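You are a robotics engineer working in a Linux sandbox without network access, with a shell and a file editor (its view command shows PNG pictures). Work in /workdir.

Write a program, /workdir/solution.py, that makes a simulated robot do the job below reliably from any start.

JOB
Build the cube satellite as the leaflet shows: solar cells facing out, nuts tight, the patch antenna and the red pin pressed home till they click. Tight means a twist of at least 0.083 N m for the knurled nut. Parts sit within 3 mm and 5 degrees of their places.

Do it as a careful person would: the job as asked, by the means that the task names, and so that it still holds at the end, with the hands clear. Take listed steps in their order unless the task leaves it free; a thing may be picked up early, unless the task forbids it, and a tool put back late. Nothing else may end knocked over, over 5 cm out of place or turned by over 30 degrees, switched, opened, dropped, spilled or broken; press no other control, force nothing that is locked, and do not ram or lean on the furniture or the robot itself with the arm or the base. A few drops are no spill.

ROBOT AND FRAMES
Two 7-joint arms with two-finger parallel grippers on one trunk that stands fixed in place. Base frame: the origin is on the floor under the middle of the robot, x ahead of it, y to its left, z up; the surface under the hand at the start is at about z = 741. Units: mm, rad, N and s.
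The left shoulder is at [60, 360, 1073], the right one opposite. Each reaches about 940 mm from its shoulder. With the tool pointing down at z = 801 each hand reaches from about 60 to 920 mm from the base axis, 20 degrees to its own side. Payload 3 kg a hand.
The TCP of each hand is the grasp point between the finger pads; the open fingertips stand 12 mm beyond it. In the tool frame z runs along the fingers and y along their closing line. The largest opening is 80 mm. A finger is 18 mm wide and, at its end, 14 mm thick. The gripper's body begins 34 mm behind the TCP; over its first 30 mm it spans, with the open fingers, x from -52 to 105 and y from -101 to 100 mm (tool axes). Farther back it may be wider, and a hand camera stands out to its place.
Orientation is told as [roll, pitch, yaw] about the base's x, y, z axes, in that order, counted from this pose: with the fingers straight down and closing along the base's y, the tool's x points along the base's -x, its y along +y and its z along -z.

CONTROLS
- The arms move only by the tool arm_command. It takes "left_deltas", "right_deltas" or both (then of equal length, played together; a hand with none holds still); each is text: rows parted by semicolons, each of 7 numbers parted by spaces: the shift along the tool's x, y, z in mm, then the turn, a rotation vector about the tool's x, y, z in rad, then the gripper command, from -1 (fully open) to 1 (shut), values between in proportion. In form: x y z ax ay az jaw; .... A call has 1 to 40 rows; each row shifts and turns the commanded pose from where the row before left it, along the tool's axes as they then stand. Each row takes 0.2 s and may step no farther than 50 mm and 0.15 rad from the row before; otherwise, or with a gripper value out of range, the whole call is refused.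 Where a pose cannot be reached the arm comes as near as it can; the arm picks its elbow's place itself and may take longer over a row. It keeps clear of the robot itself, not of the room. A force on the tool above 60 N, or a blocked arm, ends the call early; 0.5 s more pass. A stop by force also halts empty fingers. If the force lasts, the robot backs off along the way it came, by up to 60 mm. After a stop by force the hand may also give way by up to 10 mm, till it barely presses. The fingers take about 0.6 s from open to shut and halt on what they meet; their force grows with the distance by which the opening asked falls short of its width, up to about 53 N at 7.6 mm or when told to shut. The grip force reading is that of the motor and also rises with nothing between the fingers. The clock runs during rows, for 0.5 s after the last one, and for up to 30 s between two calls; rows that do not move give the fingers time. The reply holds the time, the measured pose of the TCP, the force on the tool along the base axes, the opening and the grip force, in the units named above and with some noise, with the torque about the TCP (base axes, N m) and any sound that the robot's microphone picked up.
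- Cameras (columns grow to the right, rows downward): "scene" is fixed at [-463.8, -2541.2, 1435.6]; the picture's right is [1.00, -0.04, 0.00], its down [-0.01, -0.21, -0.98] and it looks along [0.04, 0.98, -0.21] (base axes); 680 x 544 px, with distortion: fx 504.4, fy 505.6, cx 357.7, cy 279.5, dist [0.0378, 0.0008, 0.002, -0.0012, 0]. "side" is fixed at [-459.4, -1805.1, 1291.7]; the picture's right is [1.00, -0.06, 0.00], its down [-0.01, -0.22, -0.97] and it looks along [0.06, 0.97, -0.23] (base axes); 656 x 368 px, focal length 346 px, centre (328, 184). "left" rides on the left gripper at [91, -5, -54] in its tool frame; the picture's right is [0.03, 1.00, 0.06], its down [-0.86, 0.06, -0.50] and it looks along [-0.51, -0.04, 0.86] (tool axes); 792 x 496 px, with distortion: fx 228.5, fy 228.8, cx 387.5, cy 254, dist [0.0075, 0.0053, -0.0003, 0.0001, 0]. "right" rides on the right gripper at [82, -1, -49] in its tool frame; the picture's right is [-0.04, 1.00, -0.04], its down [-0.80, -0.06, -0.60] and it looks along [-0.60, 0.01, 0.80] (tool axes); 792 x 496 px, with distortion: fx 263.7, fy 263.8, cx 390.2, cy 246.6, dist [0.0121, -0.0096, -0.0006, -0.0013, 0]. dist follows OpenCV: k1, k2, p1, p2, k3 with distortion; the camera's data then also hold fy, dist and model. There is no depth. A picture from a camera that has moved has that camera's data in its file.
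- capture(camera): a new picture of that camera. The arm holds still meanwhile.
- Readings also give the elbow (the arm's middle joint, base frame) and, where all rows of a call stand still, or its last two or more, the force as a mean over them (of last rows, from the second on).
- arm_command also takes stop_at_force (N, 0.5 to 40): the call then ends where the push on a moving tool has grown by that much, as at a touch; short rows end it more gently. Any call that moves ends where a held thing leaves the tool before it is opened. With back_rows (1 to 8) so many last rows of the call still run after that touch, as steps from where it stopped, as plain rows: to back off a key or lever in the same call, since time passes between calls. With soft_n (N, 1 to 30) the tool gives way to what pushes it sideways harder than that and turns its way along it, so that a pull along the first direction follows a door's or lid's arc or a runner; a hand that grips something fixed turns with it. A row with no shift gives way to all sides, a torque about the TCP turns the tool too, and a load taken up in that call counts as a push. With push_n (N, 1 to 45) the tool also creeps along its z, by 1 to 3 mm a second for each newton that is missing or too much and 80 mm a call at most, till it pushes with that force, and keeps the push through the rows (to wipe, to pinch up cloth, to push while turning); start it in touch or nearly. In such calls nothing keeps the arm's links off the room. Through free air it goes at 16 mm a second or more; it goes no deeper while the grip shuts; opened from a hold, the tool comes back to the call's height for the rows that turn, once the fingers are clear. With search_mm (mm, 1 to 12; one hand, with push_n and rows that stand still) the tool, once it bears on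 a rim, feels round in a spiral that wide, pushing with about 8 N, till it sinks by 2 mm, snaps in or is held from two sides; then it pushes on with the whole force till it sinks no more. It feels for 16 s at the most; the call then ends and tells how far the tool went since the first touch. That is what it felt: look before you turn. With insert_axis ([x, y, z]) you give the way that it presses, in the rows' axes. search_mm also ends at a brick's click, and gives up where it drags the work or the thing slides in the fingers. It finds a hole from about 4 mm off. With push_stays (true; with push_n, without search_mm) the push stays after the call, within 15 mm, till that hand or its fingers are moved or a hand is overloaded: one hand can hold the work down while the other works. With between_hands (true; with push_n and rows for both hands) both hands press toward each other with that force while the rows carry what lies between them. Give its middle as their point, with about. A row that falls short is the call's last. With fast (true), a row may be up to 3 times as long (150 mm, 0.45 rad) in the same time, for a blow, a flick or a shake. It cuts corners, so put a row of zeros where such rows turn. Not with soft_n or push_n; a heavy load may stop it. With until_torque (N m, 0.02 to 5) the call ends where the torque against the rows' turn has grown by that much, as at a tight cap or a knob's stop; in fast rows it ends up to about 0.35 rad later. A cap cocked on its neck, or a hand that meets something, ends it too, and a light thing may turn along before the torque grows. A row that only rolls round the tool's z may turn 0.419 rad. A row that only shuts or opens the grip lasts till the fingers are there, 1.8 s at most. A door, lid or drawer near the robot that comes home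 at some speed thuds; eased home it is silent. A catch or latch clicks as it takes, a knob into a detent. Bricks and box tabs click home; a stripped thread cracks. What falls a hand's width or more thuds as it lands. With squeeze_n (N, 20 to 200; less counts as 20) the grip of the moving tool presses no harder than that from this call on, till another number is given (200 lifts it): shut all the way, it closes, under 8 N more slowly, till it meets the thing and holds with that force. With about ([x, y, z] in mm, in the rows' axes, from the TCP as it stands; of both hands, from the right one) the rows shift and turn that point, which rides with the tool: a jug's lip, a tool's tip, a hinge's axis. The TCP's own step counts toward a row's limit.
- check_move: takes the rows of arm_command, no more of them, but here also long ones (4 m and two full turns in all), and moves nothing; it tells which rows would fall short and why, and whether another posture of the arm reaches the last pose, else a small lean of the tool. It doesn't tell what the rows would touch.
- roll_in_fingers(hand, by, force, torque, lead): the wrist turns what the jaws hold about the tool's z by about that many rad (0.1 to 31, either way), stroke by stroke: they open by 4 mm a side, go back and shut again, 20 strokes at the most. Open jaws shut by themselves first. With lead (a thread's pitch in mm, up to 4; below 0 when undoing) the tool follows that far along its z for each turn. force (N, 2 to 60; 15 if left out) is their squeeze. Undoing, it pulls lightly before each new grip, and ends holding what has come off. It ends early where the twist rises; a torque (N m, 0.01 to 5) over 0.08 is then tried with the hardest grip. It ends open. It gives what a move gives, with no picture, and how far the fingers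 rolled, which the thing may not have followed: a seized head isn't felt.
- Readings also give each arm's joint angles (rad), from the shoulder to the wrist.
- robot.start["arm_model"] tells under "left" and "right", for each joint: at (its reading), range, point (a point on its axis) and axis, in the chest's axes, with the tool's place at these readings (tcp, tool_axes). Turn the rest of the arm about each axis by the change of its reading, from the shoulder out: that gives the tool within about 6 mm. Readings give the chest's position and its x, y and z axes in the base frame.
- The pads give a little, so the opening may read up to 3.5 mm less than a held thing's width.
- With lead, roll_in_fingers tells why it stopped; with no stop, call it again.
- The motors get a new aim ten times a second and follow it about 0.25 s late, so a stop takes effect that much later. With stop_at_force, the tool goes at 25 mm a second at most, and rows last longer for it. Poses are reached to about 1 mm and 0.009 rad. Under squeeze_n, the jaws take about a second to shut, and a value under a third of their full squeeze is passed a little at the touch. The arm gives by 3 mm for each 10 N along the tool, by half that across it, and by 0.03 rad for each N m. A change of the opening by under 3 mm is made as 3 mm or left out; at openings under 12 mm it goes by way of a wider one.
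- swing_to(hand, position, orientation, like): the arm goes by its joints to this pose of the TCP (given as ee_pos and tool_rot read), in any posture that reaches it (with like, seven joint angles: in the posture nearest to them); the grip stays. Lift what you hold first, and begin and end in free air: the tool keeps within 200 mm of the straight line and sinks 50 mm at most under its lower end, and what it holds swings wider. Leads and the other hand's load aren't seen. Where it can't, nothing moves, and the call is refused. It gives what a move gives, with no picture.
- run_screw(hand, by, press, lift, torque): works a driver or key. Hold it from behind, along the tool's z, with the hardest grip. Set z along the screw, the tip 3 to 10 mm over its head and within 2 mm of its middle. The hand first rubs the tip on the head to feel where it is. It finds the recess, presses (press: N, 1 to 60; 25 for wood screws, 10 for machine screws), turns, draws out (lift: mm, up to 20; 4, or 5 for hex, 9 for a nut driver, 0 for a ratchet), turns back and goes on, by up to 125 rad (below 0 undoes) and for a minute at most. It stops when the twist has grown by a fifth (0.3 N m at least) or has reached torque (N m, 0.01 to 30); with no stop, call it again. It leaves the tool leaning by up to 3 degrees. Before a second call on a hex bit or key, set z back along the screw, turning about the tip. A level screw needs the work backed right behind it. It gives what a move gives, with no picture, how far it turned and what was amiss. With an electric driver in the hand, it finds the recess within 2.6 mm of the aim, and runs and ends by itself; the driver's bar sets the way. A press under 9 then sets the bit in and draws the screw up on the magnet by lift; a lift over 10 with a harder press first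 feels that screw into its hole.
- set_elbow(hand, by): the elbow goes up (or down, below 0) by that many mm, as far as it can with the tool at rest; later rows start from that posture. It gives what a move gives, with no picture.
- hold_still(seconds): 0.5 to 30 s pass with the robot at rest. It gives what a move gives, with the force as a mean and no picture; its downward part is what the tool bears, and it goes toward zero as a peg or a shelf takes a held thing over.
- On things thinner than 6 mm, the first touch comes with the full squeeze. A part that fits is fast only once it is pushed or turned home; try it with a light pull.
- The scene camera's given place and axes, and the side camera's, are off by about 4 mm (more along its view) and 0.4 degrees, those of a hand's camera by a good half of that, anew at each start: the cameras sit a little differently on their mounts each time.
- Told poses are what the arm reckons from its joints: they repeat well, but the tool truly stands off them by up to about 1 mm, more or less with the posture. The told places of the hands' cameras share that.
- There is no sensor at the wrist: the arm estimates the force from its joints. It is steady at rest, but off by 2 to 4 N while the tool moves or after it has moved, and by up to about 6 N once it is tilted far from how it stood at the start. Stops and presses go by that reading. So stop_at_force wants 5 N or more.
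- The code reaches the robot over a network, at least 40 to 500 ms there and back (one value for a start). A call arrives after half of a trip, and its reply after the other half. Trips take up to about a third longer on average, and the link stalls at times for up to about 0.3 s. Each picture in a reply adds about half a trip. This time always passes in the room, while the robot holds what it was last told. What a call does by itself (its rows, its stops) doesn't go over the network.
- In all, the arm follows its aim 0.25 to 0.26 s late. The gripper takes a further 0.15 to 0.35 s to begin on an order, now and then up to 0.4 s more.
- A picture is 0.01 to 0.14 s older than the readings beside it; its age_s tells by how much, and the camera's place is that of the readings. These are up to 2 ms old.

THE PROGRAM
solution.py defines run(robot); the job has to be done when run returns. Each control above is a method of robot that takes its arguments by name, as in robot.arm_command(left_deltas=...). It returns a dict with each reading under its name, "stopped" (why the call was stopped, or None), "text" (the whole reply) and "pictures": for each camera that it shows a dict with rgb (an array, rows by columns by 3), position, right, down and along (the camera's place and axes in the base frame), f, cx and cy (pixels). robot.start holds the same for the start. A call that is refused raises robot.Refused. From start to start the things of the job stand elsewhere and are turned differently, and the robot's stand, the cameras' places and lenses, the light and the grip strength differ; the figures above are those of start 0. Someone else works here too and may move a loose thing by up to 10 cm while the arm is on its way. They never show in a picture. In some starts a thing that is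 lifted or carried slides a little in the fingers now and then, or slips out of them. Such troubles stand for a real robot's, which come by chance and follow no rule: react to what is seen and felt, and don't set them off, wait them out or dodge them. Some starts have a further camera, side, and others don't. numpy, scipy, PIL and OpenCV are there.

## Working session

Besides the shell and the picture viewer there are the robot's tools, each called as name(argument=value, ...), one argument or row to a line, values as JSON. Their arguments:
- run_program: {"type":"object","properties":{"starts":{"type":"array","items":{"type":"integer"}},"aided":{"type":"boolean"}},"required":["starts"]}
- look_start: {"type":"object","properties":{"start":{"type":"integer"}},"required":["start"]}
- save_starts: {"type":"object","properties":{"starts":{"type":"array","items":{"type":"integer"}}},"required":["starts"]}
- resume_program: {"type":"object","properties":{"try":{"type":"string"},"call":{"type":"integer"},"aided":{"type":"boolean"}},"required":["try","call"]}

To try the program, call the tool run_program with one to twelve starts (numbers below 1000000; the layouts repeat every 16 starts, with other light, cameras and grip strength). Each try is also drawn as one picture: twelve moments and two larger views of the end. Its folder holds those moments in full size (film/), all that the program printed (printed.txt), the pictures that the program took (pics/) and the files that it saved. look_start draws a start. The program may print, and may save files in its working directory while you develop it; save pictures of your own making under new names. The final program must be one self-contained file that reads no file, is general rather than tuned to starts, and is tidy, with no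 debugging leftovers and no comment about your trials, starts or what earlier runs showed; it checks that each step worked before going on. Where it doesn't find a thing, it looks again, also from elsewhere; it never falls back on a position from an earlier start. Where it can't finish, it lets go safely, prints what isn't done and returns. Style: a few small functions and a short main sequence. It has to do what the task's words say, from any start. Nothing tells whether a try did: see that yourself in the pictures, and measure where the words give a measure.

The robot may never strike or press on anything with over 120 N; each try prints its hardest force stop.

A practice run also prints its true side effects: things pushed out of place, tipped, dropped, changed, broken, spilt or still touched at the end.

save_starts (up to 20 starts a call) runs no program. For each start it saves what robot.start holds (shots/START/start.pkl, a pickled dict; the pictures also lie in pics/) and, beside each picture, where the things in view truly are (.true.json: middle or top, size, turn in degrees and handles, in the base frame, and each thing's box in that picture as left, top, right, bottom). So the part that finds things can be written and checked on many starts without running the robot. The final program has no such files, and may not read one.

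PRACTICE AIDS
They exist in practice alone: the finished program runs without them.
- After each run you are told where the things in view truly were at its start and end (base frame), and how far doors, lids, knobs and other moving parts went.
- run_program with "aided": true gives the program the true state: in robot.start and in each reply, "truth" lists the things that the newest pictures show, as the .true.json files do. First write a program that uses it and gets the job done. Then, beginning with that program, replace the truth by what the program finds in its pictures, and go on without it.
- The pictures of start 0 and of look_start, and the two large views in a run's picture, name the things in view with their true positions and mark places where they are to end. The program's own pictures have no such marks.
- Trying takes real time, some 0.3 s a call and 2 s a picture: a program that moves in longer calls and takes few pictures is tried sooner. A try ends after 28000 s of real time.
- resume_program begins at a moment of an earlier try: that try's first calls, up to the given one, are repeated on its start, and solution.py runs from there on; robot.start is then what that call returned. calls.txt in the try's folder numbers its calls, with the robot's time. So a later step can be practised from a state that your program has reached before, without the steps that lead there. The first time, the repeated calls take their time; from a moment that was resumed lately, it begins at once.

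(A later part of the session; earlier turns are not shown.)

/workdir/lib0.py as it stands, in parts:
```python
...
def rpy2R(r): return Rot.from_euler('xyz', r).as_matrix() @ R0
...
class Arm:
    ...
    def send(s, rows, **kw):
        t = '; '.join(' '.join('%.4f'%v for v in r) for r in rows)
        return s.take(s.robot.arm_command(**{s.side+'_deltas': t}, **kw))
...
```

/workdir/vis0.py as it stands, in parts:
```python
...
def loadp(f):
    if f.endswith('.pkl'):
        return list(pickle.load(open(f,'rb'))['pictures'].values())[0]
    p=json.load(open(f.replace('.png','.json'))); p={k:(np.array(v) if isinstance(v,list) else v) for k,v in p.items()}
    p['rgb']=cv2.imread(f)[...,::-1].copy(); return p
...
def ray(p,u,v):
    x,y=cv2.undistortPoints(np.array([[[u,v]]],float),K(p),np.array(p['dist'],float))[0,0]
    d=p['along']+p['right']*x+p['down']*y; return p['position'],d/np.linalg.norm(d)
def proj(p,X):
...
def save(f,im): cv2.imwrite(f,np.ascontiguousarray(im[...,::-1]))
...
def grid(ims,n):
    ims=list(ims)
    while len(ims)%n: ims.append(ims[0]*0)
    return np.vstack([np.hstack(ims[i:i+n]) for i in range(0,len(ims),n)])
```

```bash
cd /workdir && cut -c1-700 $(ls -d runs/* | tail -1)/printed.txt | head -48
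```

```text
right go [640 -50 950] [0, 0, 0] -> [640.6 -50.1 949.9] [-0.003, 0.004, 0.0] None [0.335, 0.464, 0.176, 1.751, -0.099, 0.941, 0.552] [0.1, -3.0, 1.3] []
zero 2.6 [640.4 -49.8 950. ] [0.0, 0.002, 0.0] [0.5, -2.9, 1.4] None
zero 3.5 [640.4 -49.8 950. ] [0.0, 0.002, 0.0] [0.3, -2.9, 1.5] None
zero 4.3 [640.4 -49.8 950. ] [0.0, 0.002, 0.0] [0.4, -2.8, 1.4] None
zero 5.2 [640.4 -49.8 950. ] [0.0, 0.002, 0.0] [0.4, -3.0, 1.5] None
x+.3 6.0 [640.4 -49.8 950. ] [0.0, 0.002, 0.0] [0.4, -2.9, 1.5] None
x+.3 6.9 [640.4 -49.8 950. ] [0.0, 0.002, 0.0] [0.4, -3.0, 1.5] None
x+.3 7.7 [641.4 -50.  949.9] [0.0, 0.002, 0.0] [0.2, -1.7, 0.7] None
x+.3 8.5 [641.5 -50.  950. ] [0.0, 0.002, 0.0] [0.2, -1.7, 0.7] None
x+.3 9.4 [641.5 -50.  950. ] [0.0, 0.002, 0.0] [0.2, -1.6, 0.8] None
x+.3 10.2 [642.6 -50.2 949.9] [0.0, 0.002, 0.0] [-1.5, -1.6, 1.1] None
x-.3 11.1 [641.3 -50.  950. ] [0.0, 0.002, 0.0] [0.5, -1.7, 0.2] None
x-.3 11.9 [641.4 -50.  949.9] [0.0, 0.002, 0.0] [0.4, -1.8, 0.2] None
x-.3 12.8 [641.4 -50.  949.9] [0.0, 0.002, 0.0] [0.3, -1.8, 0.2] None
x-.3 13.6 [641.4 -50.  949.9] [0.0, 0.002, 0.0] [0.3, -1.8, 0.2] None
x-.3 14.4 [640.4 -50.  950. ] [0.0, 0.002, 0.0] [0.1, -3.5, 0.7] None
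x-.3 15.3 [640.4 -50.1 949.8] [0.0, 0.002, 0.0] [0.2, -3.5, 0.7] None
y+.5 16.1 [640.4 -50.1 949.8] [0.0, 0.002, 0.0] [0.3, -3.5, 0.6] None
y+.5 17.0 [640.3 -48.9 949.8] [0.0, 0.002, 0.0] [0.9, -2.7, -1.0] None
y+.5 17.8 [640.3 -49.  949.9] [0.0, 0.002, 0.0] [0.7, -2.9, -1.1] None
y+.5 18.7 [640.3 -48.  949.9] [0.0, 0.002, 0.0] [1.4, -1.1, 0.1] None
y-.5 19.5 [640.4 -48.1 949.9] [0.0, 0.002, 0.0] [1.3, -1.2, 0.3] None
y-.5 20.3 [640.4 -49.  949.9] [0.0, 0.002, 0.0] [1.9, -0.8, 0.6] None
y-.5 21.2 [640.4 -48.9 949.8] [0.0, 0.002, 0.0] [1.9, -0.8, 0.6] None
y-.5 22.0 [640.4 -50.2 949.9] [0.0, 0.002, 0.0] [0.6, -1.3, 0.5] None
rx.003 22.9 [640.3 -50.1 949.8] [0.0, 0.002, 0.0] [0.6, -1.3, 0.5] None
rx.003 23.7 [640.2 -50.1 949.7] [-0.009, 0.002, 0.0] [1.3, -3.9, 0.1] None
rx.003 24.6 [640.3 -50.1 949.8] [-0.009, 0.002, 0.0] [1.4, -3.9, 0.1] None
rx.003 25.4 [640.3 -50.1 949.8] [-0.009, 0.002, 0.0] [1.4, -3.9, 0.1] None
rx-.003 26.2 [640.3 -50.1 949.8] [-0.009, 0.002, 0.0] [1.5, -3.9, 0.1] None
rx-.003 27.1 [640.3 -50.  949.8] [-0.009, 0.002, 0.0] [1.4, -3.9, 0.0] None
rx-.003 27.9 [640.4 -50.1 949.9] [0.0, 0.002, 0.0] [0.3, -0.1, -1.1] None
rx-.003 28.8 [640.3 -50.2 949.8] [0.0, 0.002, 0.0] [0.4, -0.2, -1.1] None
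z-3 30.0 [640.4 -50.  947.4] [0.0, 0.002, 0.0] [1.6, -0.7, 0.4] None
z-3 31.3 [640.4 -49.9 944.5] [0.0, 0.002, 0.0] [-0.2, 0.6, 2.0] None
z-3 32.5 [640.4 -50.2 941.1] [0.0, 0.002, 0.0] [1.5, 1.3, 0.5] None
z-3 33.7 [641.  -49.9 938.6] [0.0, 0.002, 0.0] [2.3, -1.2, -0.3] None
z-3 35.0 [640.1 -49.8 935.3] [0.0, 0.002, 0.0] [1.3, -1.6, 0.9] None
z-3 36.2 [640.  -49.7 932.6] [0.0, 0.002, 0.0] [0.3, -2.5, 0.4] None
z+9 37.1 [639.8 -50.  941.5] [0.0, 0.002, 0.0] [0.8, -0.2, 0.0] None
z+9 37.9 [639.9 -50.  950.1] [0.0, 0.002, 0.0] [1.6, -1.3, -0.6] None
z-6 sf 39.2 [639.8 -50.2 944.1] [0.0, 0.002, 0.0] [0.0, -1.9, 1.7] None
z-6 sf 40.4 [640.  -50.2 938.3] [0.0, 0.002, 0.0] [0.4, -1.3, 2.3] None
z-6 sf 41.6 [640.1 -50.1 932.4] [0.0, 0.002, 0.0] [1.0, -0.4, 2.2] None
up 42.5 [640.3 -50.5 972.2] [0.0, 0.002, 0.0] [1.3, -1.6, -0.8] None
down 43.5 [640.6 -50.1 932.9] [0.0, 0.002, 0.0] [1.3, -1.1, -1.0] None
up 44.3 [640.6 -50.4 971.8] [0.0, 0.002, -0.002] [0.3, -1.5, -0.4] None
down 45.3 [640.5 -50.  932.2] [0.0, 0.002, 0.0] [1.6, -2.3, -1.5] None
```

```bash
cd /workdir && cut -c1-400 $(ls -d runs/* | tail -1)/printed.txt | tail -n +49 | head -13; cat lib0.py > solution.py; cat >> solution.py <<'EOF'
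def run(robot):
    R = Arm(robot,'right')
    st={'p':R.p.copy(),'R':R.R.copy()}
    log=[]
    def to(p,rpy,tag,n=None,rest=1,**kw):
        R.p,R.R=st['p'],st['R']
        rows=R.rows(p,rpy2R(rpy),step=45 if n is None else np.linalg.norm(np.array(p)-R.p)/n+1e-6)+[[0,0,0,0,0,0,-1]]*rest
        r=R.send(rows,**kw); st['p'],st['R']=np.array(p,float),rpy2R(rpy)
        log.append((tag,list(p),list(rpy),r['right_ee_pos'],r['right_tool_rot'],r['right_joint angles'],r['time_s']))
    y=0.5
    to([640,-50,950],[0,0,y],'go')
    for i in range(16): to([640+0.2*i,-50,950],[0,0,y],'x')
    for i in range(16): to([643-0.2*i,-50,950],[0,0,y],'x')
    for i in range(12):
        to([640+0.2*i,-50,970],[0,0,y],'up'); to([640+0.2*i,-50,950],[0,0,y],'dn')
    for i in range(12):
        to([600,-90,970],[0.1,0.1,y+0.2],'away'); to([640+0.2*i,-50,950],[0.001*i,0,y],'back')
    for i in range(12): to([640,-50,950-2*i],[0,0,y],'z',n=2)
    for i in range(12): to([640,-50,926],[0.0015*i,0,y],'r')
    for i in range(8): to([640+0.3*i,-50,926-2*i],[0,0,y],'sf',n=2,stop_at_force=10)
    for i in range(8): to([640+0.3*i,-50,926-2*i],[0,0,y],'soft',n=2,soft_n=10)
    pickle.dump(log,open('log.pkl','wb'))
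EOF
```

```text
up 46.1 [640.5 -50.3 972.3] [0.0, 0.002, -0.002] [-0.2, 0.5, 0.1] None
down 47.0 [640.5 -49.6 933.7] [0.0, 0.0, 0.0] [-0.2, -2.4, 0.7] None
left 50.6 [640.6  49.8 931.8] [-0.002, 0.002, -0.002] [-0.5, -2.0, 0.0] None
right 52.6 [640.2 -69.1 932.7] [0.0, 0.0, -0.002] [0.5, -2.2, 0.0] None
left 54.7 [639.7  46.4 932.2] [0.0, 0.0, 0.0] [-0.3, -0.1, 0.0] None
right 56.7 [640.5 -72.2 931.8] [0.0, 0.0, 0.0] [1.6, -2.9, 0.3] None
left 58.1 [640.   48.2 932.1] [-0.002, 0.002, 0.0] [0.0, -1.3, 0.0] None
right 59.5 [639.3 -72.1 932.4] [0.002, 0.0, -0.002] [-1.1, -0.1, 0.0] None
[557.2 -73.2 981.8] [0.6025, 0.0102, -0.798] [0.0382, 0.9984, 0.0416]
[557.1 -73.3 981.6] [0.6023, 0.0098, -0.7982] [0.0381, 0.9984, 0.041]
[557.1 -73.4 981.6] [0.6023, 0.0096, -0.7982] [0.0383, 0.9984, 0.0408]
{'stopped': None, 'text': 'right hand would fall short: row 1 (row 1: the arm is stretched; short by 130.0 mm and 0.0 rad; no clear posture reaches the last pose from here)', 'right hand would fall short': 'row 1 (row 1: the arm is stretched; short by 130.0 mm and 0.0 rad; no clear posture reaches the last pose from here)', 'truth': [{'name': 'satellite frame', 'centre': [645.0, -115.0, 804.0], 's
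```

run_program(
  starts=[0],
)

```text
start 0: the program ran to its end; ended at 138 s after 121 calls; force stops 0; side effects: none; picture: runs/007_start0/film.png
truly, at the start (base frame, mm): satellite frame middle [645.0, -115.0, 804.0], turned 92.0 degrees; battery board middle [829.0, 164.0, 759.0], turned -17.0 degrees; spacer bar middle [718.0, -256.0, 759.0], turned -68.0 degrees; spacer bar middle [726.0, -283.0, 759.0], turned -68.0 degrees; computer board middle [681.0, 295.0, 759.0], turned 168.0 degrees; spacer bar middle [731.0, -333.0, 759.0], turned 94.0 degrees; spacer bar middle [702.0, -382.0, 759.0], turned 117.0 degrees; radio board middle [675.0, 128.0, 753.0], turned 116.0 degrees; antenna deck middle [812.0, 284.0, 769.0], turned 80.0 degrees; solar panel middle [818.0, -105.0, 792.0], turned -99.0 degrees; solar panel middle [852.0, -110.0, 792.0], turned -99.0 degrees; solar panel middle [886.0, -116.0, 792.0], turned -99.0 degrees; solar panel middle [919.0, -121.0, 792.0], turned -99.0 degrees; knurled nut middle [654.0, -253.0, 754.0], turned -36.0 degrees; knurled nut middle [642.0, -310.0, 754.0], turned 131.0 degrees; knurled nut middle [663.0, -342.0, 754.0], turned -165.0 degrees
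truly, at the end (base frame, mm): satellite frame middle [645.0, -115.0, 804.0], turned 92.0 degrees; battery board middle [829.0, 164.0, 759.0], turned -17.0 degrees; spacer bar middle [718.0, -256.0, 759.0], turned -68.0 degrees; spacer bar middle [726.0, -283.0, 759.0], turned -68.0 degrees; computer board middle [681.0, 295.0, 759.0], turned 168.0 degrees; spacer bar middle [731.0, -333.0, 759.0], turned 94.0 degrees; spacer bar middle [702.0, -382.0, 759.0], turned 117.0 degrees; radio board middle [675.0, 128.0, 753.0], turned 116.0 degrees; antenna deck middle [812.0, 284.0, 769.0], turned 80.0 degrees; solar panel middle [818.0, -105.0, 792.0], turned -99.0 degrees; solar panel middle [852.0, -110.0, 792.0], turned -99.0 degrees; solar panel middle [886.0, -116.0, 792.0], turned -99.0 degrees; solar panel middle [919.0, -121.0, 792.0], turned -99.0 degrees; knurled nut middle [654.0, -253.0, 754.0], turned -36.0 degrees; knurled nut middle [642.0, -310.0, 754.0], turned 131.0 degrees; knurled nut middle [663.0, -342.0, 754.0], turned -165.0 degrees
```

```bash
cd /workdir && python3 - <<'EOF'
import pickle,glob,numpy as np
log=pickle.load(open(sorted(glob.glob('runs/*/log.pkl'))[-1],'rb'))
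for t,p,r,P,R,q,T in log:
    if t in('away',): continue
    print(t,'%.1f'%p[0],P,np.round((np.array(R)-r)*1000).astype(int).tolist(),end=' | ' if t in('up','x') else '\n')
EOF
```

```text
go 640.0 [640.1, -49.6, 950.0] [-3, 0, -1]
x 640.0 [640.0, -49.7, 950.1] [-3, 0, -1] | x 640.2 [640.0, -49.7, 950.1] [-3, 0, -1] | x 640.4 [641.3, -49.9, 950.0] [-3, 0, -1] | x 640.6 [641.2, -49.8, 950.2] [-3, 0, -1] | x 640.8 [641.2, -49.8, 950.2] [-3, 0, -1] | x 641.0 [641.2, -49.8, 950.2] [-3, 0, -1] | x 641.2 [641.2, -49.8, 950.2] [-3, 0, -1] | x 641.4 [642.0, -49.8, 950.0] [-3, 0, -1] | x 641.6 [642.0, -49.8, 950.1] [-3, 0, -1] | x 641.8 [642.0, -49.8, 950.1] [-3, 0, -1] | x 642.0 [642.0, -49.8, 950.1] [-3, 0, -1] | x 642.2 [642.6, -49.6, 950.2] [-3, 0, -1] | x 642.4 [642.6, -49.6, 950.2] [-3, 0, -1] | x 642.6 [642.6, -49.6, 950.2] [-3, 0, -1] | x 642.8 [643.6, -49.9, 950.1] [-3, 0, -1] | x 643.0 [643.6, -49.9, 950.1] [-3, 0, -1] | x 643.0 [643.6, -49.9, 950.1] [-3, 0, -1] | x 642.8 [643.6, -49.9, 950.1] [-3, 0, -1] | x 642.6 [643.6, -49.9, 950.1] [-3, 0, -1] | x 642.4 [642.7, -49.7, 950.3] [-3, 0, -1] | x 642.2 [642.7, -49.8, 950.3] [-3, 0, -1] | x 642.0 [642.7, -49.8, 950.3] [-3, 0, -1] | x 641.8 [642.7, -49.8, 950.3] [-3, 0, -1] | x 641.6 [642.7, -49.8, 950.3] [-3, 0, -1] | x 641.4 [641.8, -49.6, 950.2] [-3, 0, -1] | x 641.2 [641.8, -49.6, 950.0] [-3, 0, -1] | x 641.0 [641.8, -49.6, 950.1] [-3, 0, -1] | x 640.8 [641.8, -49.6, 950.1] [-3, 0, -1] | x 640.6 [640.4, -49.5, 950.3] [-3, 0, -1] | x 640.4 [640.4, -49.6, 950.1] [-3, 0, -1] | x 640.2 [640.4, -49.6, 950.2] [-3, 0, -1] | x 640.0 [640.4, -49.6, 950.2] [-3, 0, -1] | up 640.0 [640.5, -49.9, 970.1] [-3, 0, -1] | dn 640.0 [640.5, -49.7, 950.2] [-3, 0, -1]
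up 640.2 [640.3, -49.8, 969.9] [-3, 0, -1] | dn 640.2 [640.2, -50.0, 950.0] [-3, 0, -1]
up 640.4 [640.4, -50.2, 970.4] [-3, 0, -1] | dn 640.4 [640.5, -50.1, 950.5] [-3, 0, -1]
up 640.6 [640.5, -50.2, 970.5] [-3, 0, -1] | dn 640.6 [640.4, -49.8, 950.0] [-3, 0, -1]
up 640.8 [641.3, -50.4, 970.1] [-3, 0, -1] | dn 640.8 [640.4, -50.2, 950.7] [-3, 0, -1]
up 641.0 [641.6, -49.4, 970.2] [-3, 0, -1] | dn 641.0 [641.6, -50.0, 950.1] [-3, 0, -1]
up 641.2 [641.6, -50.3, 970.4] [-3, 0, -1] | dn 641.2 [641.5, -50.3, 950.2] [-3, 0, -1]
up 641.4 [641.4, -49.8, 970.1] [-3, 0, -1] | dn 641.4 [641.4, -49.9, 949.9] [-3, 0, -1]
up 641.6 [641.7, -50.0, 970.4] [-3, 0, -1] | dn 641.6 [641.8, -49.9, 949.9] [-3, 0, -1]
up 641.8 [642.2, -50.0, 970.3] [-3, 0, -1] | dn 641.8 [642.1, -50.2, 950.3] [-3, 0, -1]
up 642.0 [642.7, -50.1, 970.5] [-3, 0, -1] | dn 642.0 [641.8, -49.8, 950.6] [-3, 0, -1]
up 642.2 [642.9, -49.9, 970.2] [-3, 0, -1] | dn 642.2 [642.9, -49.5, 950.3] [-3, 0, -1]
back 640.0 [640.2, -49.7, 950.3] [-3, 2, -3]
back 640.2 [640.6, -49.6, 950.2] [-1, 0, 3]
back 640.4 [640.6, -49.6, 950.5] [-2, -2, 1]
back 640.6 [640.8, -49.8, 950.5] [1, -5, -1]
back 640.8 [641.5, -50.0, 950.2] [-4, 2, -1]
back 641.0 [641.3, -49.9, 950.3] [0, -2, -1]
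back 641.2 [641.9, -49.8, 949.9] [-1, -2, -1]
back 641.4 [642.3, -49.5, 949.5] [-2, 2, 1]
back 641.6 [641.8, -50.0, 950.0] [-3, -2, -3]
back 641.8 [642.0, -49.6, 949.7] [0, 3, 3]
back 642.0 [642.6, -50.2, 950.1] [2, 0, -3]
back 642.2 [642.0, -49.3, 950.1] [1, -2, 1]
z 640.0 [640.4, -50.1, 950.4] [-2, -3, -1]
z 640.0 [640.7, -50.1, 948.6] [0, -3, -1]
z 640.0 [640.8, -50.2, 946.6] [0, -3, -1]
z 640.0 [640.6, -50.0, 944.5] [0, -3, -1]
z 640.0 [640.7, -49.9, 942.0] [0, -3, -1]
z 640.0 [640.4, -50.2, 940.6] [0, -3, 1]
z 640.0 [640.5, -49.9, 938.2] [0, -3, -1]
z 640.0 [640.4, -49.9, 936.1] [0, -3, 1]
z 640.0 [640.4, -49.9, 934.1] [0, -3, -1]
z 640.0 [640.6, -50.0, 931.9] [0, -3, -1]
z 640.0 [640.6, -50.0, 930.2] [0, -3, 1]
z 640.0 [640.3, -49.8, 928.0] [0, -3, 1]
r 640.0 [640.4, -49.6, 925.9] [0, -3, 1]
r 640.0 [640.4, -49.6, 926.1] [-2, -3, -1]
r 640.0 [640.4, -49.6, 926.1] [-3, -3, -1]
r 640.0 [640.4, -49.6, 926.1] [-5, -3, -1]
r 640.0 [640.6, -49.7, 926.0] [-3, 3, 0]
r 640.0 [640.5, -49.6, 926.1] [-4, 3, 0]
r 640.0 [640.5, -49.8, 926.1] [1, 0, -1]
r 640.0 [640.5, -49.8, 926.1] [-1, 0, -1]
r 640.0 [640.5, -49.7, 926.1] [-2, 0, -1]
r 640.0 [640.5, -49.8, 926.1] [-3, 0, -1]
r 640.0 [640.5, -49.7, 926.1] [-5, 0, -1]
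r 640.0 [640.5, -49.8, 926.1] [-7, 0, -1]
sf 640.0 [640.4, -49.6, 926.1] [-2, -3, 1]
sf 640.3 [640.5, -49.9, 924.7] [0, -3, -1]
sf 640.6 [640.3, -49.7, 922.4] [0, -3, 1]
sf 640.9 [641.2, -50.8, 920.4] [0, -3, -1]
sf 641.2 [641.1, -50.6, 918.2] [-2, -3, 1]
sf 641.5 [641.6, -50.4, 916.9] [-2, -3, 1]
sf 641.8 [641.7, -50.5, 914.8] [-2, -3, 1]
sf 642.1 [641.7, -50.5, 912.4] [-2, -3, 1]
soft 640.0 [640.4, -50.1, 926.1] [0, -3, -1]
soft 640.3 [640.3, -50.1, 924.8] [0, -3, 1]
soft 640.6 [640.2, -50.4, 922.9] [0, -3, 1]
soft 640.9 [640.7, -51.1, 920.6] [0, -3, -1]
soft 641.2 [640.9, -50.9, 918.3] [-2, -3, 1]
soft 641.5 [641.2, -51.1, 915.9] [-2, -3, 1]
soft 641.8 [641.5, -50.9, 914.9] [-2, -3, 1]
soft 642.1 [642.1, -50.8, 912.1] [-2, -3, 1]
```

```bash
cd /workdir
mkdir -p src && cat > src/a_geom.py <<'EOF'
"""Builds the cube satellite with two arms, guided by the hand cameras."""
from dataclasses import dataclass, field

import cv2
import numpy as np
from scipy import ndimage
from scipy.spatial.transform import Rotation

X, Y, Z = np.eye(3)


class Trouble(Exception):
    """A step that did not work out."""


# ---------------------------------------------------------------- poses (4 x 4, mm)

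def pose(position=(0, 0, 0), turn=(0, 0, 0)):
    T = np.eye(4)
    T[:3, :3], T[:3, 3] = Rotation.from_rotvec(turn).as_matrix(), position
    return T


def shift(x=0.0, y=0.0, z=0.0):
    return pose((x, y, z))


def spin(angle, axis=Z):
    return pose(turn=angle * np.asarray(axis, float))


def inv(T):
    return np.linalg.inv(T)


def apply(T, points):
    return np.asarray(points, float) @ T[:3, :3].T + T[:3, 3]


def turn_of(T):
    return Rotation.from_matrix(T[:3, :3]).as_rotvec()


def yaw_of(T):
    return np.arctan2(T[1, 0], T[0, 0])


def norm(v):
    return np.linalg.norm(v, axis=-1)


def unit(v):
    return v / np.maximum(norm(v), 1e-9)[..., None]


def wrap(angle, period=2 * np.pi):
    return (angle + period / 2) % period - period / 2


DOWN = spin(np.pi, Y)
EOF
cat > src/b_shape.py <<'EOF'


# ---------------------------------------------------------------- shapes as edges and solid boxes

class Shape:
    """Edge samples (point, tangent, two face normals, outline radius) and boxes that hide things."""

    def __init__(self, pitch=2.5):
        self.pitch, self.edges, self.boxes = pitch, np.zeros((0, 13)), np.zeros((0, 2, 3))

    def add(self, points, tangent, one, other, radius=0.0):
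        columns = [np.broadcast_to(c, points.shape) for c in (points, tangent, one, other)]
        self.edges = np.vstack([self.edges, np.hstack(columns + [np.full((len(points), 1), radius)])])
        return self

    def line(self, a, b, one=Z, other=Z, radius=0.0):
        a, b = np.array(a, float), np.array(b, float)
        n = max(1, round(norm(b - a) / self.pitch))
        return self.add(a + np.outer((np.arange(n) + 0.5) / n, b - a), unit(b - a), one, other, radius)

    def ring(self, x, y, z, r, face=Z, rim=False):
        angle = np.linspace(0, 2 * np.pi, max(12, 2 * round(1.5 * np.pi * r / self.pitch)), endpoint=False)
        out = np.outer(np.cos(angle), X) + np.outer(np.sin(angle), Y)
        return self.add([x, y, z] + r * out, np.cross(Z, out), face, out if rim else face)

    def rect(self, xs, ys, z, face=Z, rim=False):
        for side, x, y in zip((-1, 1), sorted(xs), sorted(ys)):
            self.line((x, ys[0], z), (x, ys[1], z), face, side * X if rim else face)
            self.line((xs[0], y, z), (xs[1], y, z), face, side * Y if rim else face)
        return self

    def solid(self, xs, ys, zs):
        self.boxes = np.concatenate([self.boxes, [np.sort([xs, ys, zs]).T]])
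        return self

    def posts(self, xs, ys, zs):
        for i, x in zip((-1, 1), sorted(xs)):
            for j, y in zip((-1, 1), sorted(ys)):
                self.line((x, y, zs[0]), (x, y, zs[1]), i * X, j * Y)
        return self

    def box(self, xs, ys, zs):
        return self.rect(xs, ys, zs[1], rim=True).posts(xs, ys, zs).solid(xs, ys, zs)

    def barrel(self, x, y, r, zs):
        for side in (-r, r):
            self.line((x, y, zs[0]), (x, y, zs[1]), radius=side)
        return self.solid((x - 0.7 * r, x + 0.7 * r), (y - 0.7 * r, y + 0.7 * r), zs)

    def drum(self, x, y, r, zs):
        return self.ring(x, y, zs[1], r, rim=True).barrel(x, y, r, zs)

    def join(self, other, T=np.eye(4), edges=True):
        """Takes in another shape, which T turns by right angles at most."""
        if edges:
            e = other.edges
            turned = (e[:, 3:12].reshape(-1, 3, 3) @ T[:3, :3].T).reshape(-1, 9)
            self.edges = np.vstack([self.edges, np.hstack([apply(T, e[:, :3]), turned, e[:, 12:]])])
        self.boxes = np.concatenate([self.boxes, np.sort(apply(T, other.boxes), axis=1)])
        return self

    def hides(self, points, eye):
        """Which points lie behind a box, as seen from the eye (all in the shape's own axes)."""
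        with np.errstate(divide="ignore", invalid="ignore"):
            t = (self.boxes[None] + [[0.15], [-0.15]] - points[:, None, None]) / (eye - points)[:, None, None]
        enter, leave = t.min(2).max(2), t.max(2).min(2)
        return ((enter < leave) & (leave > 0) & (enter < 1)).any(1)


def hand_shape(opening):
    """The hand in tool axes, a little oversize."""
    hand = Shape().solid((-34, 31), (-104, 104), (-125, -35))
    for side in (-1, 1):
        inner = side * (opening / 2 - 1.5)
        hand.solid((-11, 11), (inner, inner + side * 19), (-12, 13))
        hand.solid((-13, 13), (inner + side * 2, inner + side * 31), (-40, -8))
    return hand
EOF
cat > src/c_view.py <<'EOF'


# ---------------------------------------------------------------- pictures and edge fitting

@dataclass
class Thing:
    shape: Shape
    T: np.ndarray
    scale: float = 1.0
    support: float = 0.0

    def at(self, points):
        return apply(self.T, self.scale * np.asarray(points, float))

    def local(self, points):
        return apply(inv(self.T), points) / self.scale


class View:
    """One picture of a hand camera. `lens` holds the correction of the camera's told place."""

    def __init__(self, picture, lens, others=()):
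        self.rgb, self.lens, self.others = picture["rgb"], lens, list(others)
        self.image = cv2.GaussianBlur(self.rgb.astype(np.float32), (0, 0), 0.7)
        self.told = shift(*picture["position"])
        axes = np.array([picture["right"], picture["down"], picture["along"]]).T
        self.told[:3, :3] = Rotation.from_matrix(axes).as_matrix()
        self.focal = np.array([picture["f"], picture.get("fy", picture["f"])])
        self.centre = np.array([picture["cx"], picture["cy"]])
        self.dist = np.array(picture.get("dist", np.zeros(5)), float)

    @property
    def T(self):
        return self.told @ self.lens

    def pixels(self, points, T=None):
        c = apply(inv(self.T if T is None else T), points)
        x, y = (np.clip(c[..., i] / np.maximum(c[..., 2], 1e-3), -2.6, 2.6) for i in (0, 1))
        k1, k2, p1, p2, k3 = self.dist
        r2 = x * x + y * y
        gain = 1 + r2 * (k1 + r2 * (k2 + r2 * k3))
        uv = np.stack([x * gain + 2 * p1 * x * y + p2 * (r2 + 2 * x * x),
                       y * gain + p1 * (r2 + 2 * y * y) + 2 * p2 * x * y], -1) * self.focal + self.centre
        folded = (1 + r2 * (3 * k1 + r2 * (5 * k2 + 7 * r2 * k3)) < 0.3) | (r2 > 6.7)
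        return np.where(folded[..., None], -1e3, uv)

    def rays(self, uv):
        flat = cv2.undistortPoints(np.reshape((uv - self.centre) / self.focal, (-1, 1, 2)), np.eye(3), self.dist)
        return unit(np.c_[flat[:, 0], np.ones(len(flat))] @ self.T[:3, :3].T)

    def sees(self, points, others=()):
        uv = self.pixels(points)
        seen = ((uv > 4) & (uv < np.array(self.rgb.shape[1::-1]) - 5)).all(-1)
        for thing in [*self.others, *others]:
            seen[seen] = ~thing.shape.hides(thing.local(points[seen]), thing.local(self.T[:3, 3]))
        return seen

    def sample(self, uv, image=None):
        uv = uv.astype(np.float32)
        return cv2.remap(self.image if image is None else image, uv[..., 0], uv[..., 1], cv2.INTER_LINEAR,
                         borderMode=cv2.BORDER_REPLICATE)

    def outline(self, thing, others=()):
        """The thing's visible edge points (own axes), with their pixels and normals in the picture."""
        e = thing.shape.edges
        sight = thing.local(self.T[:3, 3]) - e[:, :3]
        points = e[:, :3] + e[:, 12:] * unit(np.cross(e[:, 3:6], sight))
        keep = ((e[:, 6:9] * sight).sum(1) > 0) | ((e[:, 9:12] * sight).sum(1) > 0) | (e[:, 12] != 0)
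        keep[keep] = self.sees(thing.at(points[keep]), [thing, *others])
        points = points[keep]
        uv = self.pixels(thing.at(points))
        along = self.pixels(thing.at(points + e[keep, 3:6])) - uv
        keep = norm(along) > 0.15
        return points[keep], uv[keep], unit(along[keep])[:, ::-1] * [1, -1]

    def edges_near(self, uv, normal, reach):
        """Offset (px) and weight of the clearest colour step along each normal."""
        steps = np.arange(-reach - 1.0, reach + 1.01, 0.5)
        line = uv[:, None] + steps[:, None] * normal[:, None]
        aside = normal[:, None, ::-1] * [1, -1]
        colour = sum(self.sample(line + k * aside) for k in (-1, 0, 1)) / 3
        slope = norm(colour[:, 2:] - colour[:, :-2]) / (0.5 + colour[:, 1:-1].mean(2) / 200)
        before, here, after = slope[:, :-2], slope[:, 1:-1], slope[:, 2:]
        peak = (here >= before) & (here > after)
        offset = steps[2:-2] + 0.25 * (after - before) / np.maximum(2 * here - before - after, 1e-6)
        worth = peak * here ** 2 / (here ** 2 + 10 ** 2)
        best = np.arange(len(uv)), (worth * np.sqrt(here) / (1 + (1.5 * offset / reach) ** 2)).argmax(1)
        return np.where(peak[best], offset[best], 0), worth[best]


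FLAT = (5, 5, 1, 1e-4, 1e-4, 0.3, 1e-5)


def fit(things, views, spread=FLAT, reaches=(6, 4, 3, 2, 2, 1.5), lens_spread=None):
    """Moves the things till their edges lie on those in the pictures, and sets their support (0 to 1).

    spread: how far each thing may stray from its given pose (shift, turn, scale), in base axes.
    lens_spread: if given, the place of the camera on the hand is corrected as well.
    """
    given = [(thing.T.copy(), thing.scale) for thing in things]
    lens = views[0].lens
    given_lens = lens.copy()
    sigma = np.r_[np.broadcast_to(spread, (len(things), 7)).ravel(), np.repeat(lens_spread or (1e-6, 1e-6), 3)]
    state = np.zeros(len(sigma))
    for reach in reaches:
        H, g = np.diag(sigma ** -2.0), -state / sigma ** 2
        for i, thing in enumerate(things):
            index = np.r_[7 * i:7 * i + 7, len(sigma) - 6:len(sigma)]
            agree = [np.zeros(5)]
            for view in views:
                points, uv, normal = view.outline(thing, [t for t in things if t is not thing])
                if len(points) < 3:
                    continue
                offset, worth = view.edges_near(uv, normal, reach)
                J = edge_jacobian(view, thing, thing.at(points), normal)
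                weight = worth / (1 + (offset / (0.3 * reach)) ** 2) ** 2 / 0.6 ** 2
                H[np.ix_(index, index)] += J.T @ (J * weight[:, None])
                g[index] += J.T @ (weight * offset)
                agree.append(worth * (abs(offset) < 0.8))
            thing.support = np.concatenate(agree).mean()
        state += np.linalg.solve(H, g)
        for thing, (T, scale), s in zip(things, given, state[:-6].reshape(-1, 7)):
            thing.T = shift(*(T[:3, 3] + s[:3])) @ pose(turn=s[3:6]) @ shift(*-T[:3, 3]) @ T
            thing.scale = scale * (1 + s[6])
        lens[:] = given_lens @ pose(state[-6:-3], state[-3:])
    return things


def edge_jacobian(view, thing, points, normal):
    """How far edge points move along their normals per change of the thing's pose and scale, and of the lens."""
    uv = view.pixels(points)
    grad = np.stack([((view.pixels(points + 0.05 * axis) - uv) * normal).sum(1) / 0.05 for axis in (X, Y, Z)], 1)
    arm, R = points - thing.T[:3, 3], view.T[:3, :3]
    return np.c_[grad, np.cross(arm, grad), (arm * grad).sum(1),
                 -grad @ R, -np.cross(points - view.T[:3, 3], grad) @ R]
EOF
cat > dev.py <<'EOF'
import glob,pickle,json,sys,os
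for _f in sorted(glob.glob('/workdir/src/*.py')): exec(compile(open(_f).read(),_f,'exec'))
np.set_printoptions(suppress=True,precision=3,linewidth=200)
from vis0 import loadp,save,grid
def told_tool(r,side):
    T=shift(*r[side+'_ee_pos']); T[:3,:3]=Rotation.from_euler('xyz',r[side+'_tool_rot']).as_matrix(); return T@DOWN
def mount_of(start,side):
    return inv(told_tool(start,side))@View(start['pictures'][side],np.eye(4)).told
def mkview(f,lens,mount,opening=80):
    v=View(loadp(f),lens); v.others=[Thing(hand_shape(opening),v.told@inv(mount))]; return v
def overlay(v,things,z=3,size=None,marks=True):
    uvs=[v.outline(t,[o for o in things if o is not t]) for t in things]
    al=np.vstack([u[1] for u in uvs])
    if len(al)==0: return np.zeros((size or 100,size or 100,3),np.uint8)
    c=(al.min(0)+al.max(0))/2; h=(al.max(0)-al.min(0)).max()/2+8
    if size: z=size/(2*h)
    n=int(round(2*h*z)); M=np.array([[-z,0,(c[0]+h)*z],[0,-z,(c[1]+h)*z]])
    im=cv2.warpAffine(np.ascontiguousarray(v.rgb),M,(size or n,size or n),flags=cv2.INTER_CUBIC)
    for _,uv,nr in uvs:
        if not len(uv) or not marks: continue
        o,w=v.edges_near(uv,nr,1.5)
        for p,a,b in zip(uv@M[:,:2].T+M[:,2],o,w):
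            cv2.circle(im,(int(p[0]*8),int(p[1]*8)),8,(0,255,0) if abs(a)<.8 and b>.4 else (255,0,0),-1,cv2.LINE_AA,3)
    return im
def ortho(v,T,xs,ys,z,res,gridmm=10):
    u,w=np.meshgrid(np.arange(xs[0],xs[1],1/res),np.arange(ys[1],ys[0],-1/res))
    uv=v.pixels(apply(T,np.stack([u,w,u*0+z],-1))).astype(np.float32)
    im=cv2.remap(np.ascontiguousarray(v.rgb),uv[...,0],uv[...,1],cv2.INTER_CUBIC)
    if gridmm:
        for x in np.arange(np.ceil(xs[0]/gridmm)*gridmm,xs[1],gridmm):
            for y in np.arange(np.ceil(ys[0]/gridmm)*gridmm,ys[1],gridmm):
                cv2.drawMarker(im,(int(round((x-xs[0])*res)),int(round((ys[1]-y)*res))),(255,0,0) if x or y else (255,255,0),0,4)
    return im
EOF
cat > t1.py <<'EOF'
from dev import *
st=pickle.load(open('shots/0/start.pkl','rb')); mount=mount_of(st,'right'); lens=np.eye(4)
V=[mkview(f'runs/004_start0/{n}.pkl',lens,mount) for n in 'f0 f1 f2 f3 f4 f5 f6 f7 s0 s1 s2'.split()]+[mkview(f'runs/002_start0/{n}.pkl',lens,mount) for n in 'ef']
nut=Shape(1.5).ring(0,0,16.6,7.8,rim=True).ring(0,0,16.6,2.4)
base=Shape().rect((-63.5,63.5),(-63.5,63.5),6,rim=True).solid((-49,49),(-49,49),(0,16))
T=[Thing(nut,shift(x,y,745.4)) for x,y in[(654,-253),(642,-310),(663,-342),(665,-373)]]+[Thing(base,shift(645,-115,741)@spin(np.radians(92)))]
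sp=[(2,2,2,1e-4,1e-4,1e-4,.03)]*4+[(2,2,3,1e-4,1e-4,.02,.01)]
fit(T,V,sp,reaches=(8,8,6,6,4,4,3,3,2,2,2,1.5,1.5),lens_spread=(3,.006))
print(lens[:3,3],turn_of(lens))
for t in T: print(t.T[:3,3],np.degrees(yaw_of(t.T)),t.scale,t.support)
pickle.dump((lens,T[-1].T),open('cal0.pkl','wb'))
F=T[-1].T
save('v/t.png',grid([ortho(V[1],F,(-70,70),(-70,70),z,6) for z in(6,14)]+[ortho(V[2],F,(20,55),(20,55),117,24,5),ortho(V[2],F,(-55,-20),(20,55),117,24,5)],2))
EOF
python3 t1.py
```

```text
[-0.581  0.133 -3.348] [-0.004  0.004  0.002]
[ 652.324 -254.234  747.771] -1.4882882542074013e-09 0.9413494401950864 0.24535959700188192
[ 641.681 -309.389  747.87 ] -4.5991721415020806e-09 0.8907602782198192 0.3217490344583388
[ 661.84  -340.542  747.111] -1.1837510792908074e-08 0.9087853485729414 0.3583302263181064
[ 664.216 -373.777  746.851] 3.802957596083575e-09 0.9112616036057481 0.21979798388911118
[ 644.024 -115.023  740.787] 91.54279337159942 0.9837443090905628 0.5720851422104928
```

View /workdir/v/t.png

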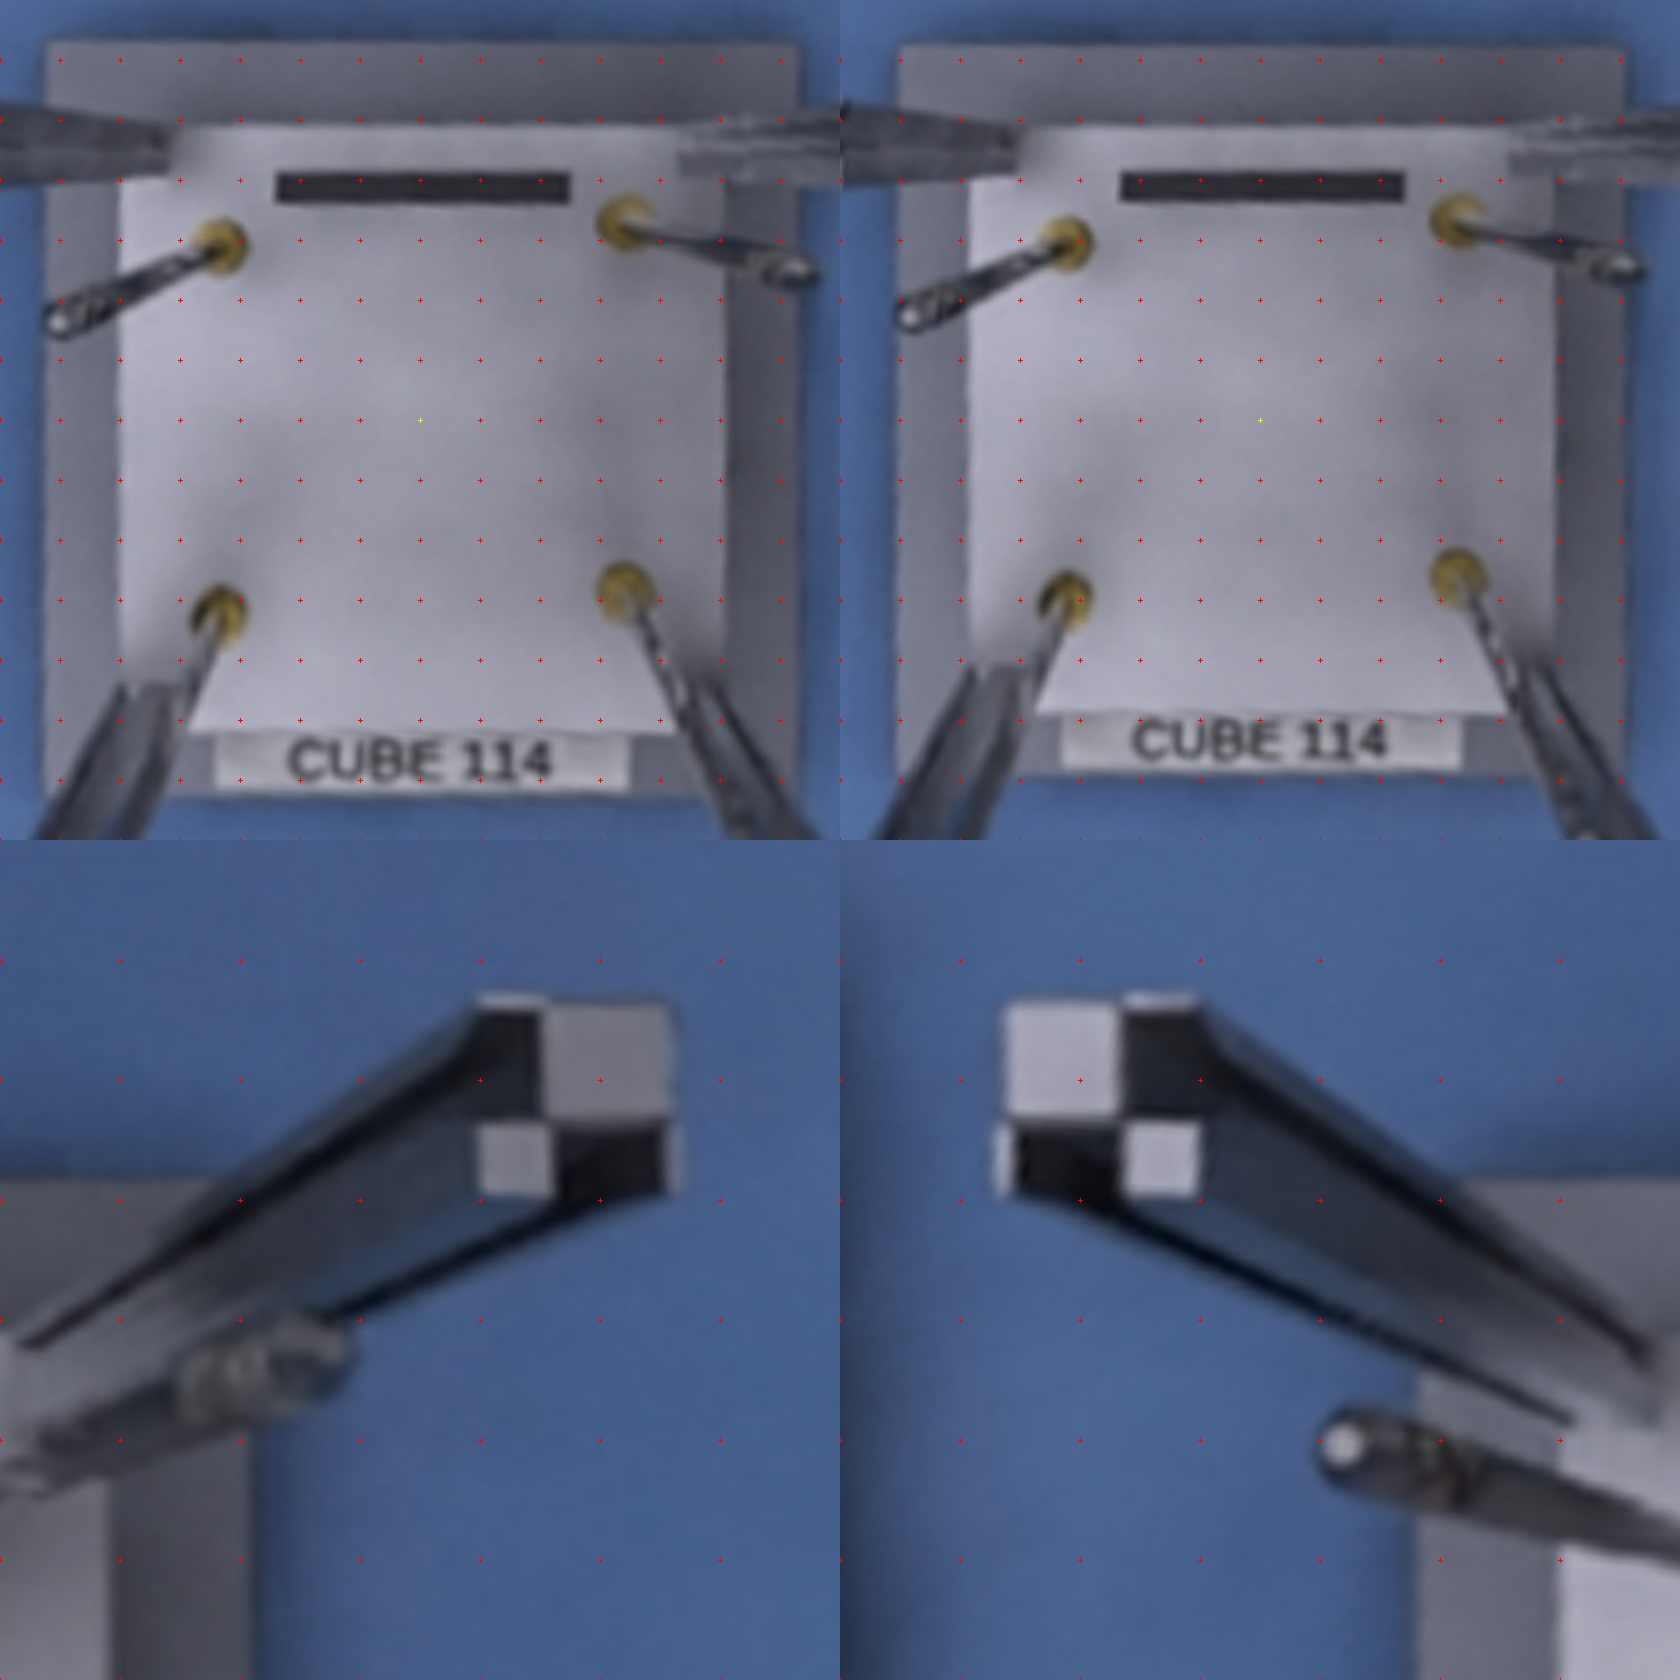

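```bash
cd /workdir && cat >> t1.py <<'EOF'
save('v/t.png',grid([overlay(v,[T[1]],size=190) for v in V]+[overlay(v,[T[0]],size=190) for v in V],7))
EOF
python3 t1.py >/dev/null
```

```text
(no output)
```

View /workdir/v/t.png

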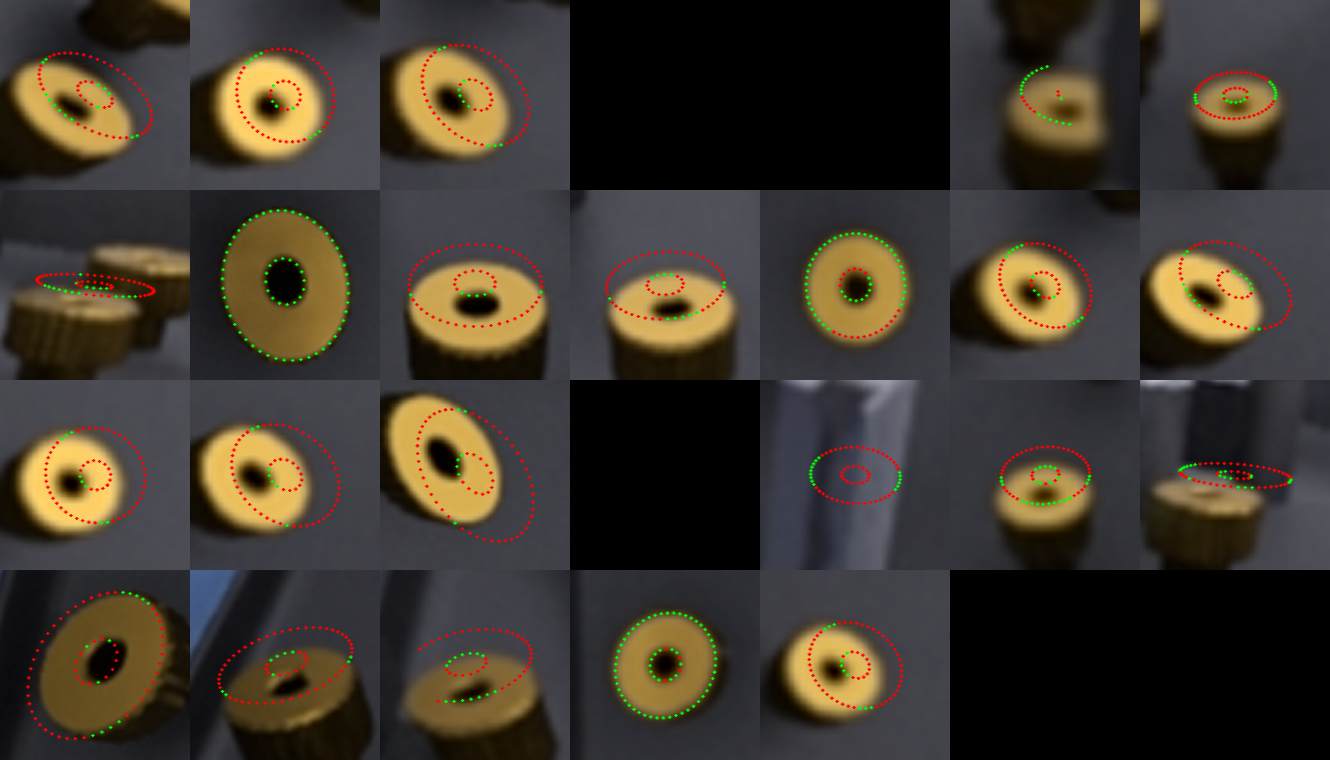

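```bash
cd /workdir && python3 - <<'EOF'
s=open('src/c_view.py').read()
s=s.replace('''    def edges_near(self''','''    @cached_property
    def grain(self):
        """Edge strength (up to 1) times the cosine and sine of twice the edge's direction."""
        gx, gy = (cv2.Sobel(self.image, -1, *d) / 8 / (0.5 + self.image.mean(2, keepdims=True) / 200)
                  for d in ((1, 0), (0, 1)))
        grain = np.dstack([(gx * gx - gy * gy).sum(2), 2 * (gx * gy).sum(2)])
        size = np.maximum(norm(grain), 1e-6)[..., None]
        return cv2.GaussianBlur(grain / size * size ** 0.5 / (size ** 0.5 + 12), (0, 0), 0.7)

    def match(self, uv, normal):
        """How well edges with these normals lie at these pixels: a mean over the last axis but one."""
        twice = np.stack([normal[..., 0] ** 2 - normal[..., 1] ** 2, 2 * normal[..., 0] * normal[..., 1]], -1)
        return (self.sample(uv, self.grain) * twice).sum(-1).mean(-1)

    def edges_moved(self, uv, normal, reach):
        """Offset (px) and weight along each normal, for the best shift of the whole outline."""
        moves = np.mgrid[-reach:reach + 1, -reach:reach + 1].reshape(2, -1).T
        some = slice(None, None, 1 + len(uv) // 300)
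        score = self.match(uv[some] + moves[:, None], normal[some]) / (1 + (norm(moves) / reach / 3) ** 2)
        return normal @ moves[score.argmax()], np.full(len(uv), 4 * max(score.max(), 0) ** 2)

    def edges_near(self''')
s=s.replace("offset, worth = view.edges_near(uv, normal, reach)","offset, worth = (view.edges_moved if reach > 4 else view.edges_near)(uv, normal, reach)")
s=s.replace("reaches=(6, 4, 3, 2, 2, 1.5)","reaches=(12, 6, 3, 2, 2, 1.5, 1.5)")
open('src/c_view.py','w').write(s)
s=open('src/a_geom.py').read()
s=s.replace("from dataclasses import dataclass, field\n","from dataclasses import dataclass\nfrom functools import cached_property\n")
open('src/a_geom.py','w').write(s)
EOF
sed -i 's/reaches=(8,8,6,6,4,4,3,3,2,2,2,1.5,1.5)/reaches=(14,10,6,3,2,2,2,1.5,1.5)/' t1.py; time python3 t1.py
```

```text
[-0.108  2.117 -5.245] [ 0.001  0.002 -0.001]
[ 653.056 -252.956  745.171] 6.152055260016253e-09 0.9692810543598455 0.7033249157122694
[ 641.809 -309.671  745.482] -4.187237051466059e-09 0.9578328224788608 0.8063412875154593
[ 662.735 -342.004  745.215] -1.449321740944247e-08 0.9705208839882128 0.7711245055739464
[ 665.275 -373.173  744.999] -1.8938215888820037e-08 0.97819046325128 0.768572511030482
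[ 643.553 -114.513  741.865] 91.71974079106597 1.0016470859117703 0.43402211698628707
real	0m1.844s
user	0m1.851s
sys	0m0.221s
```

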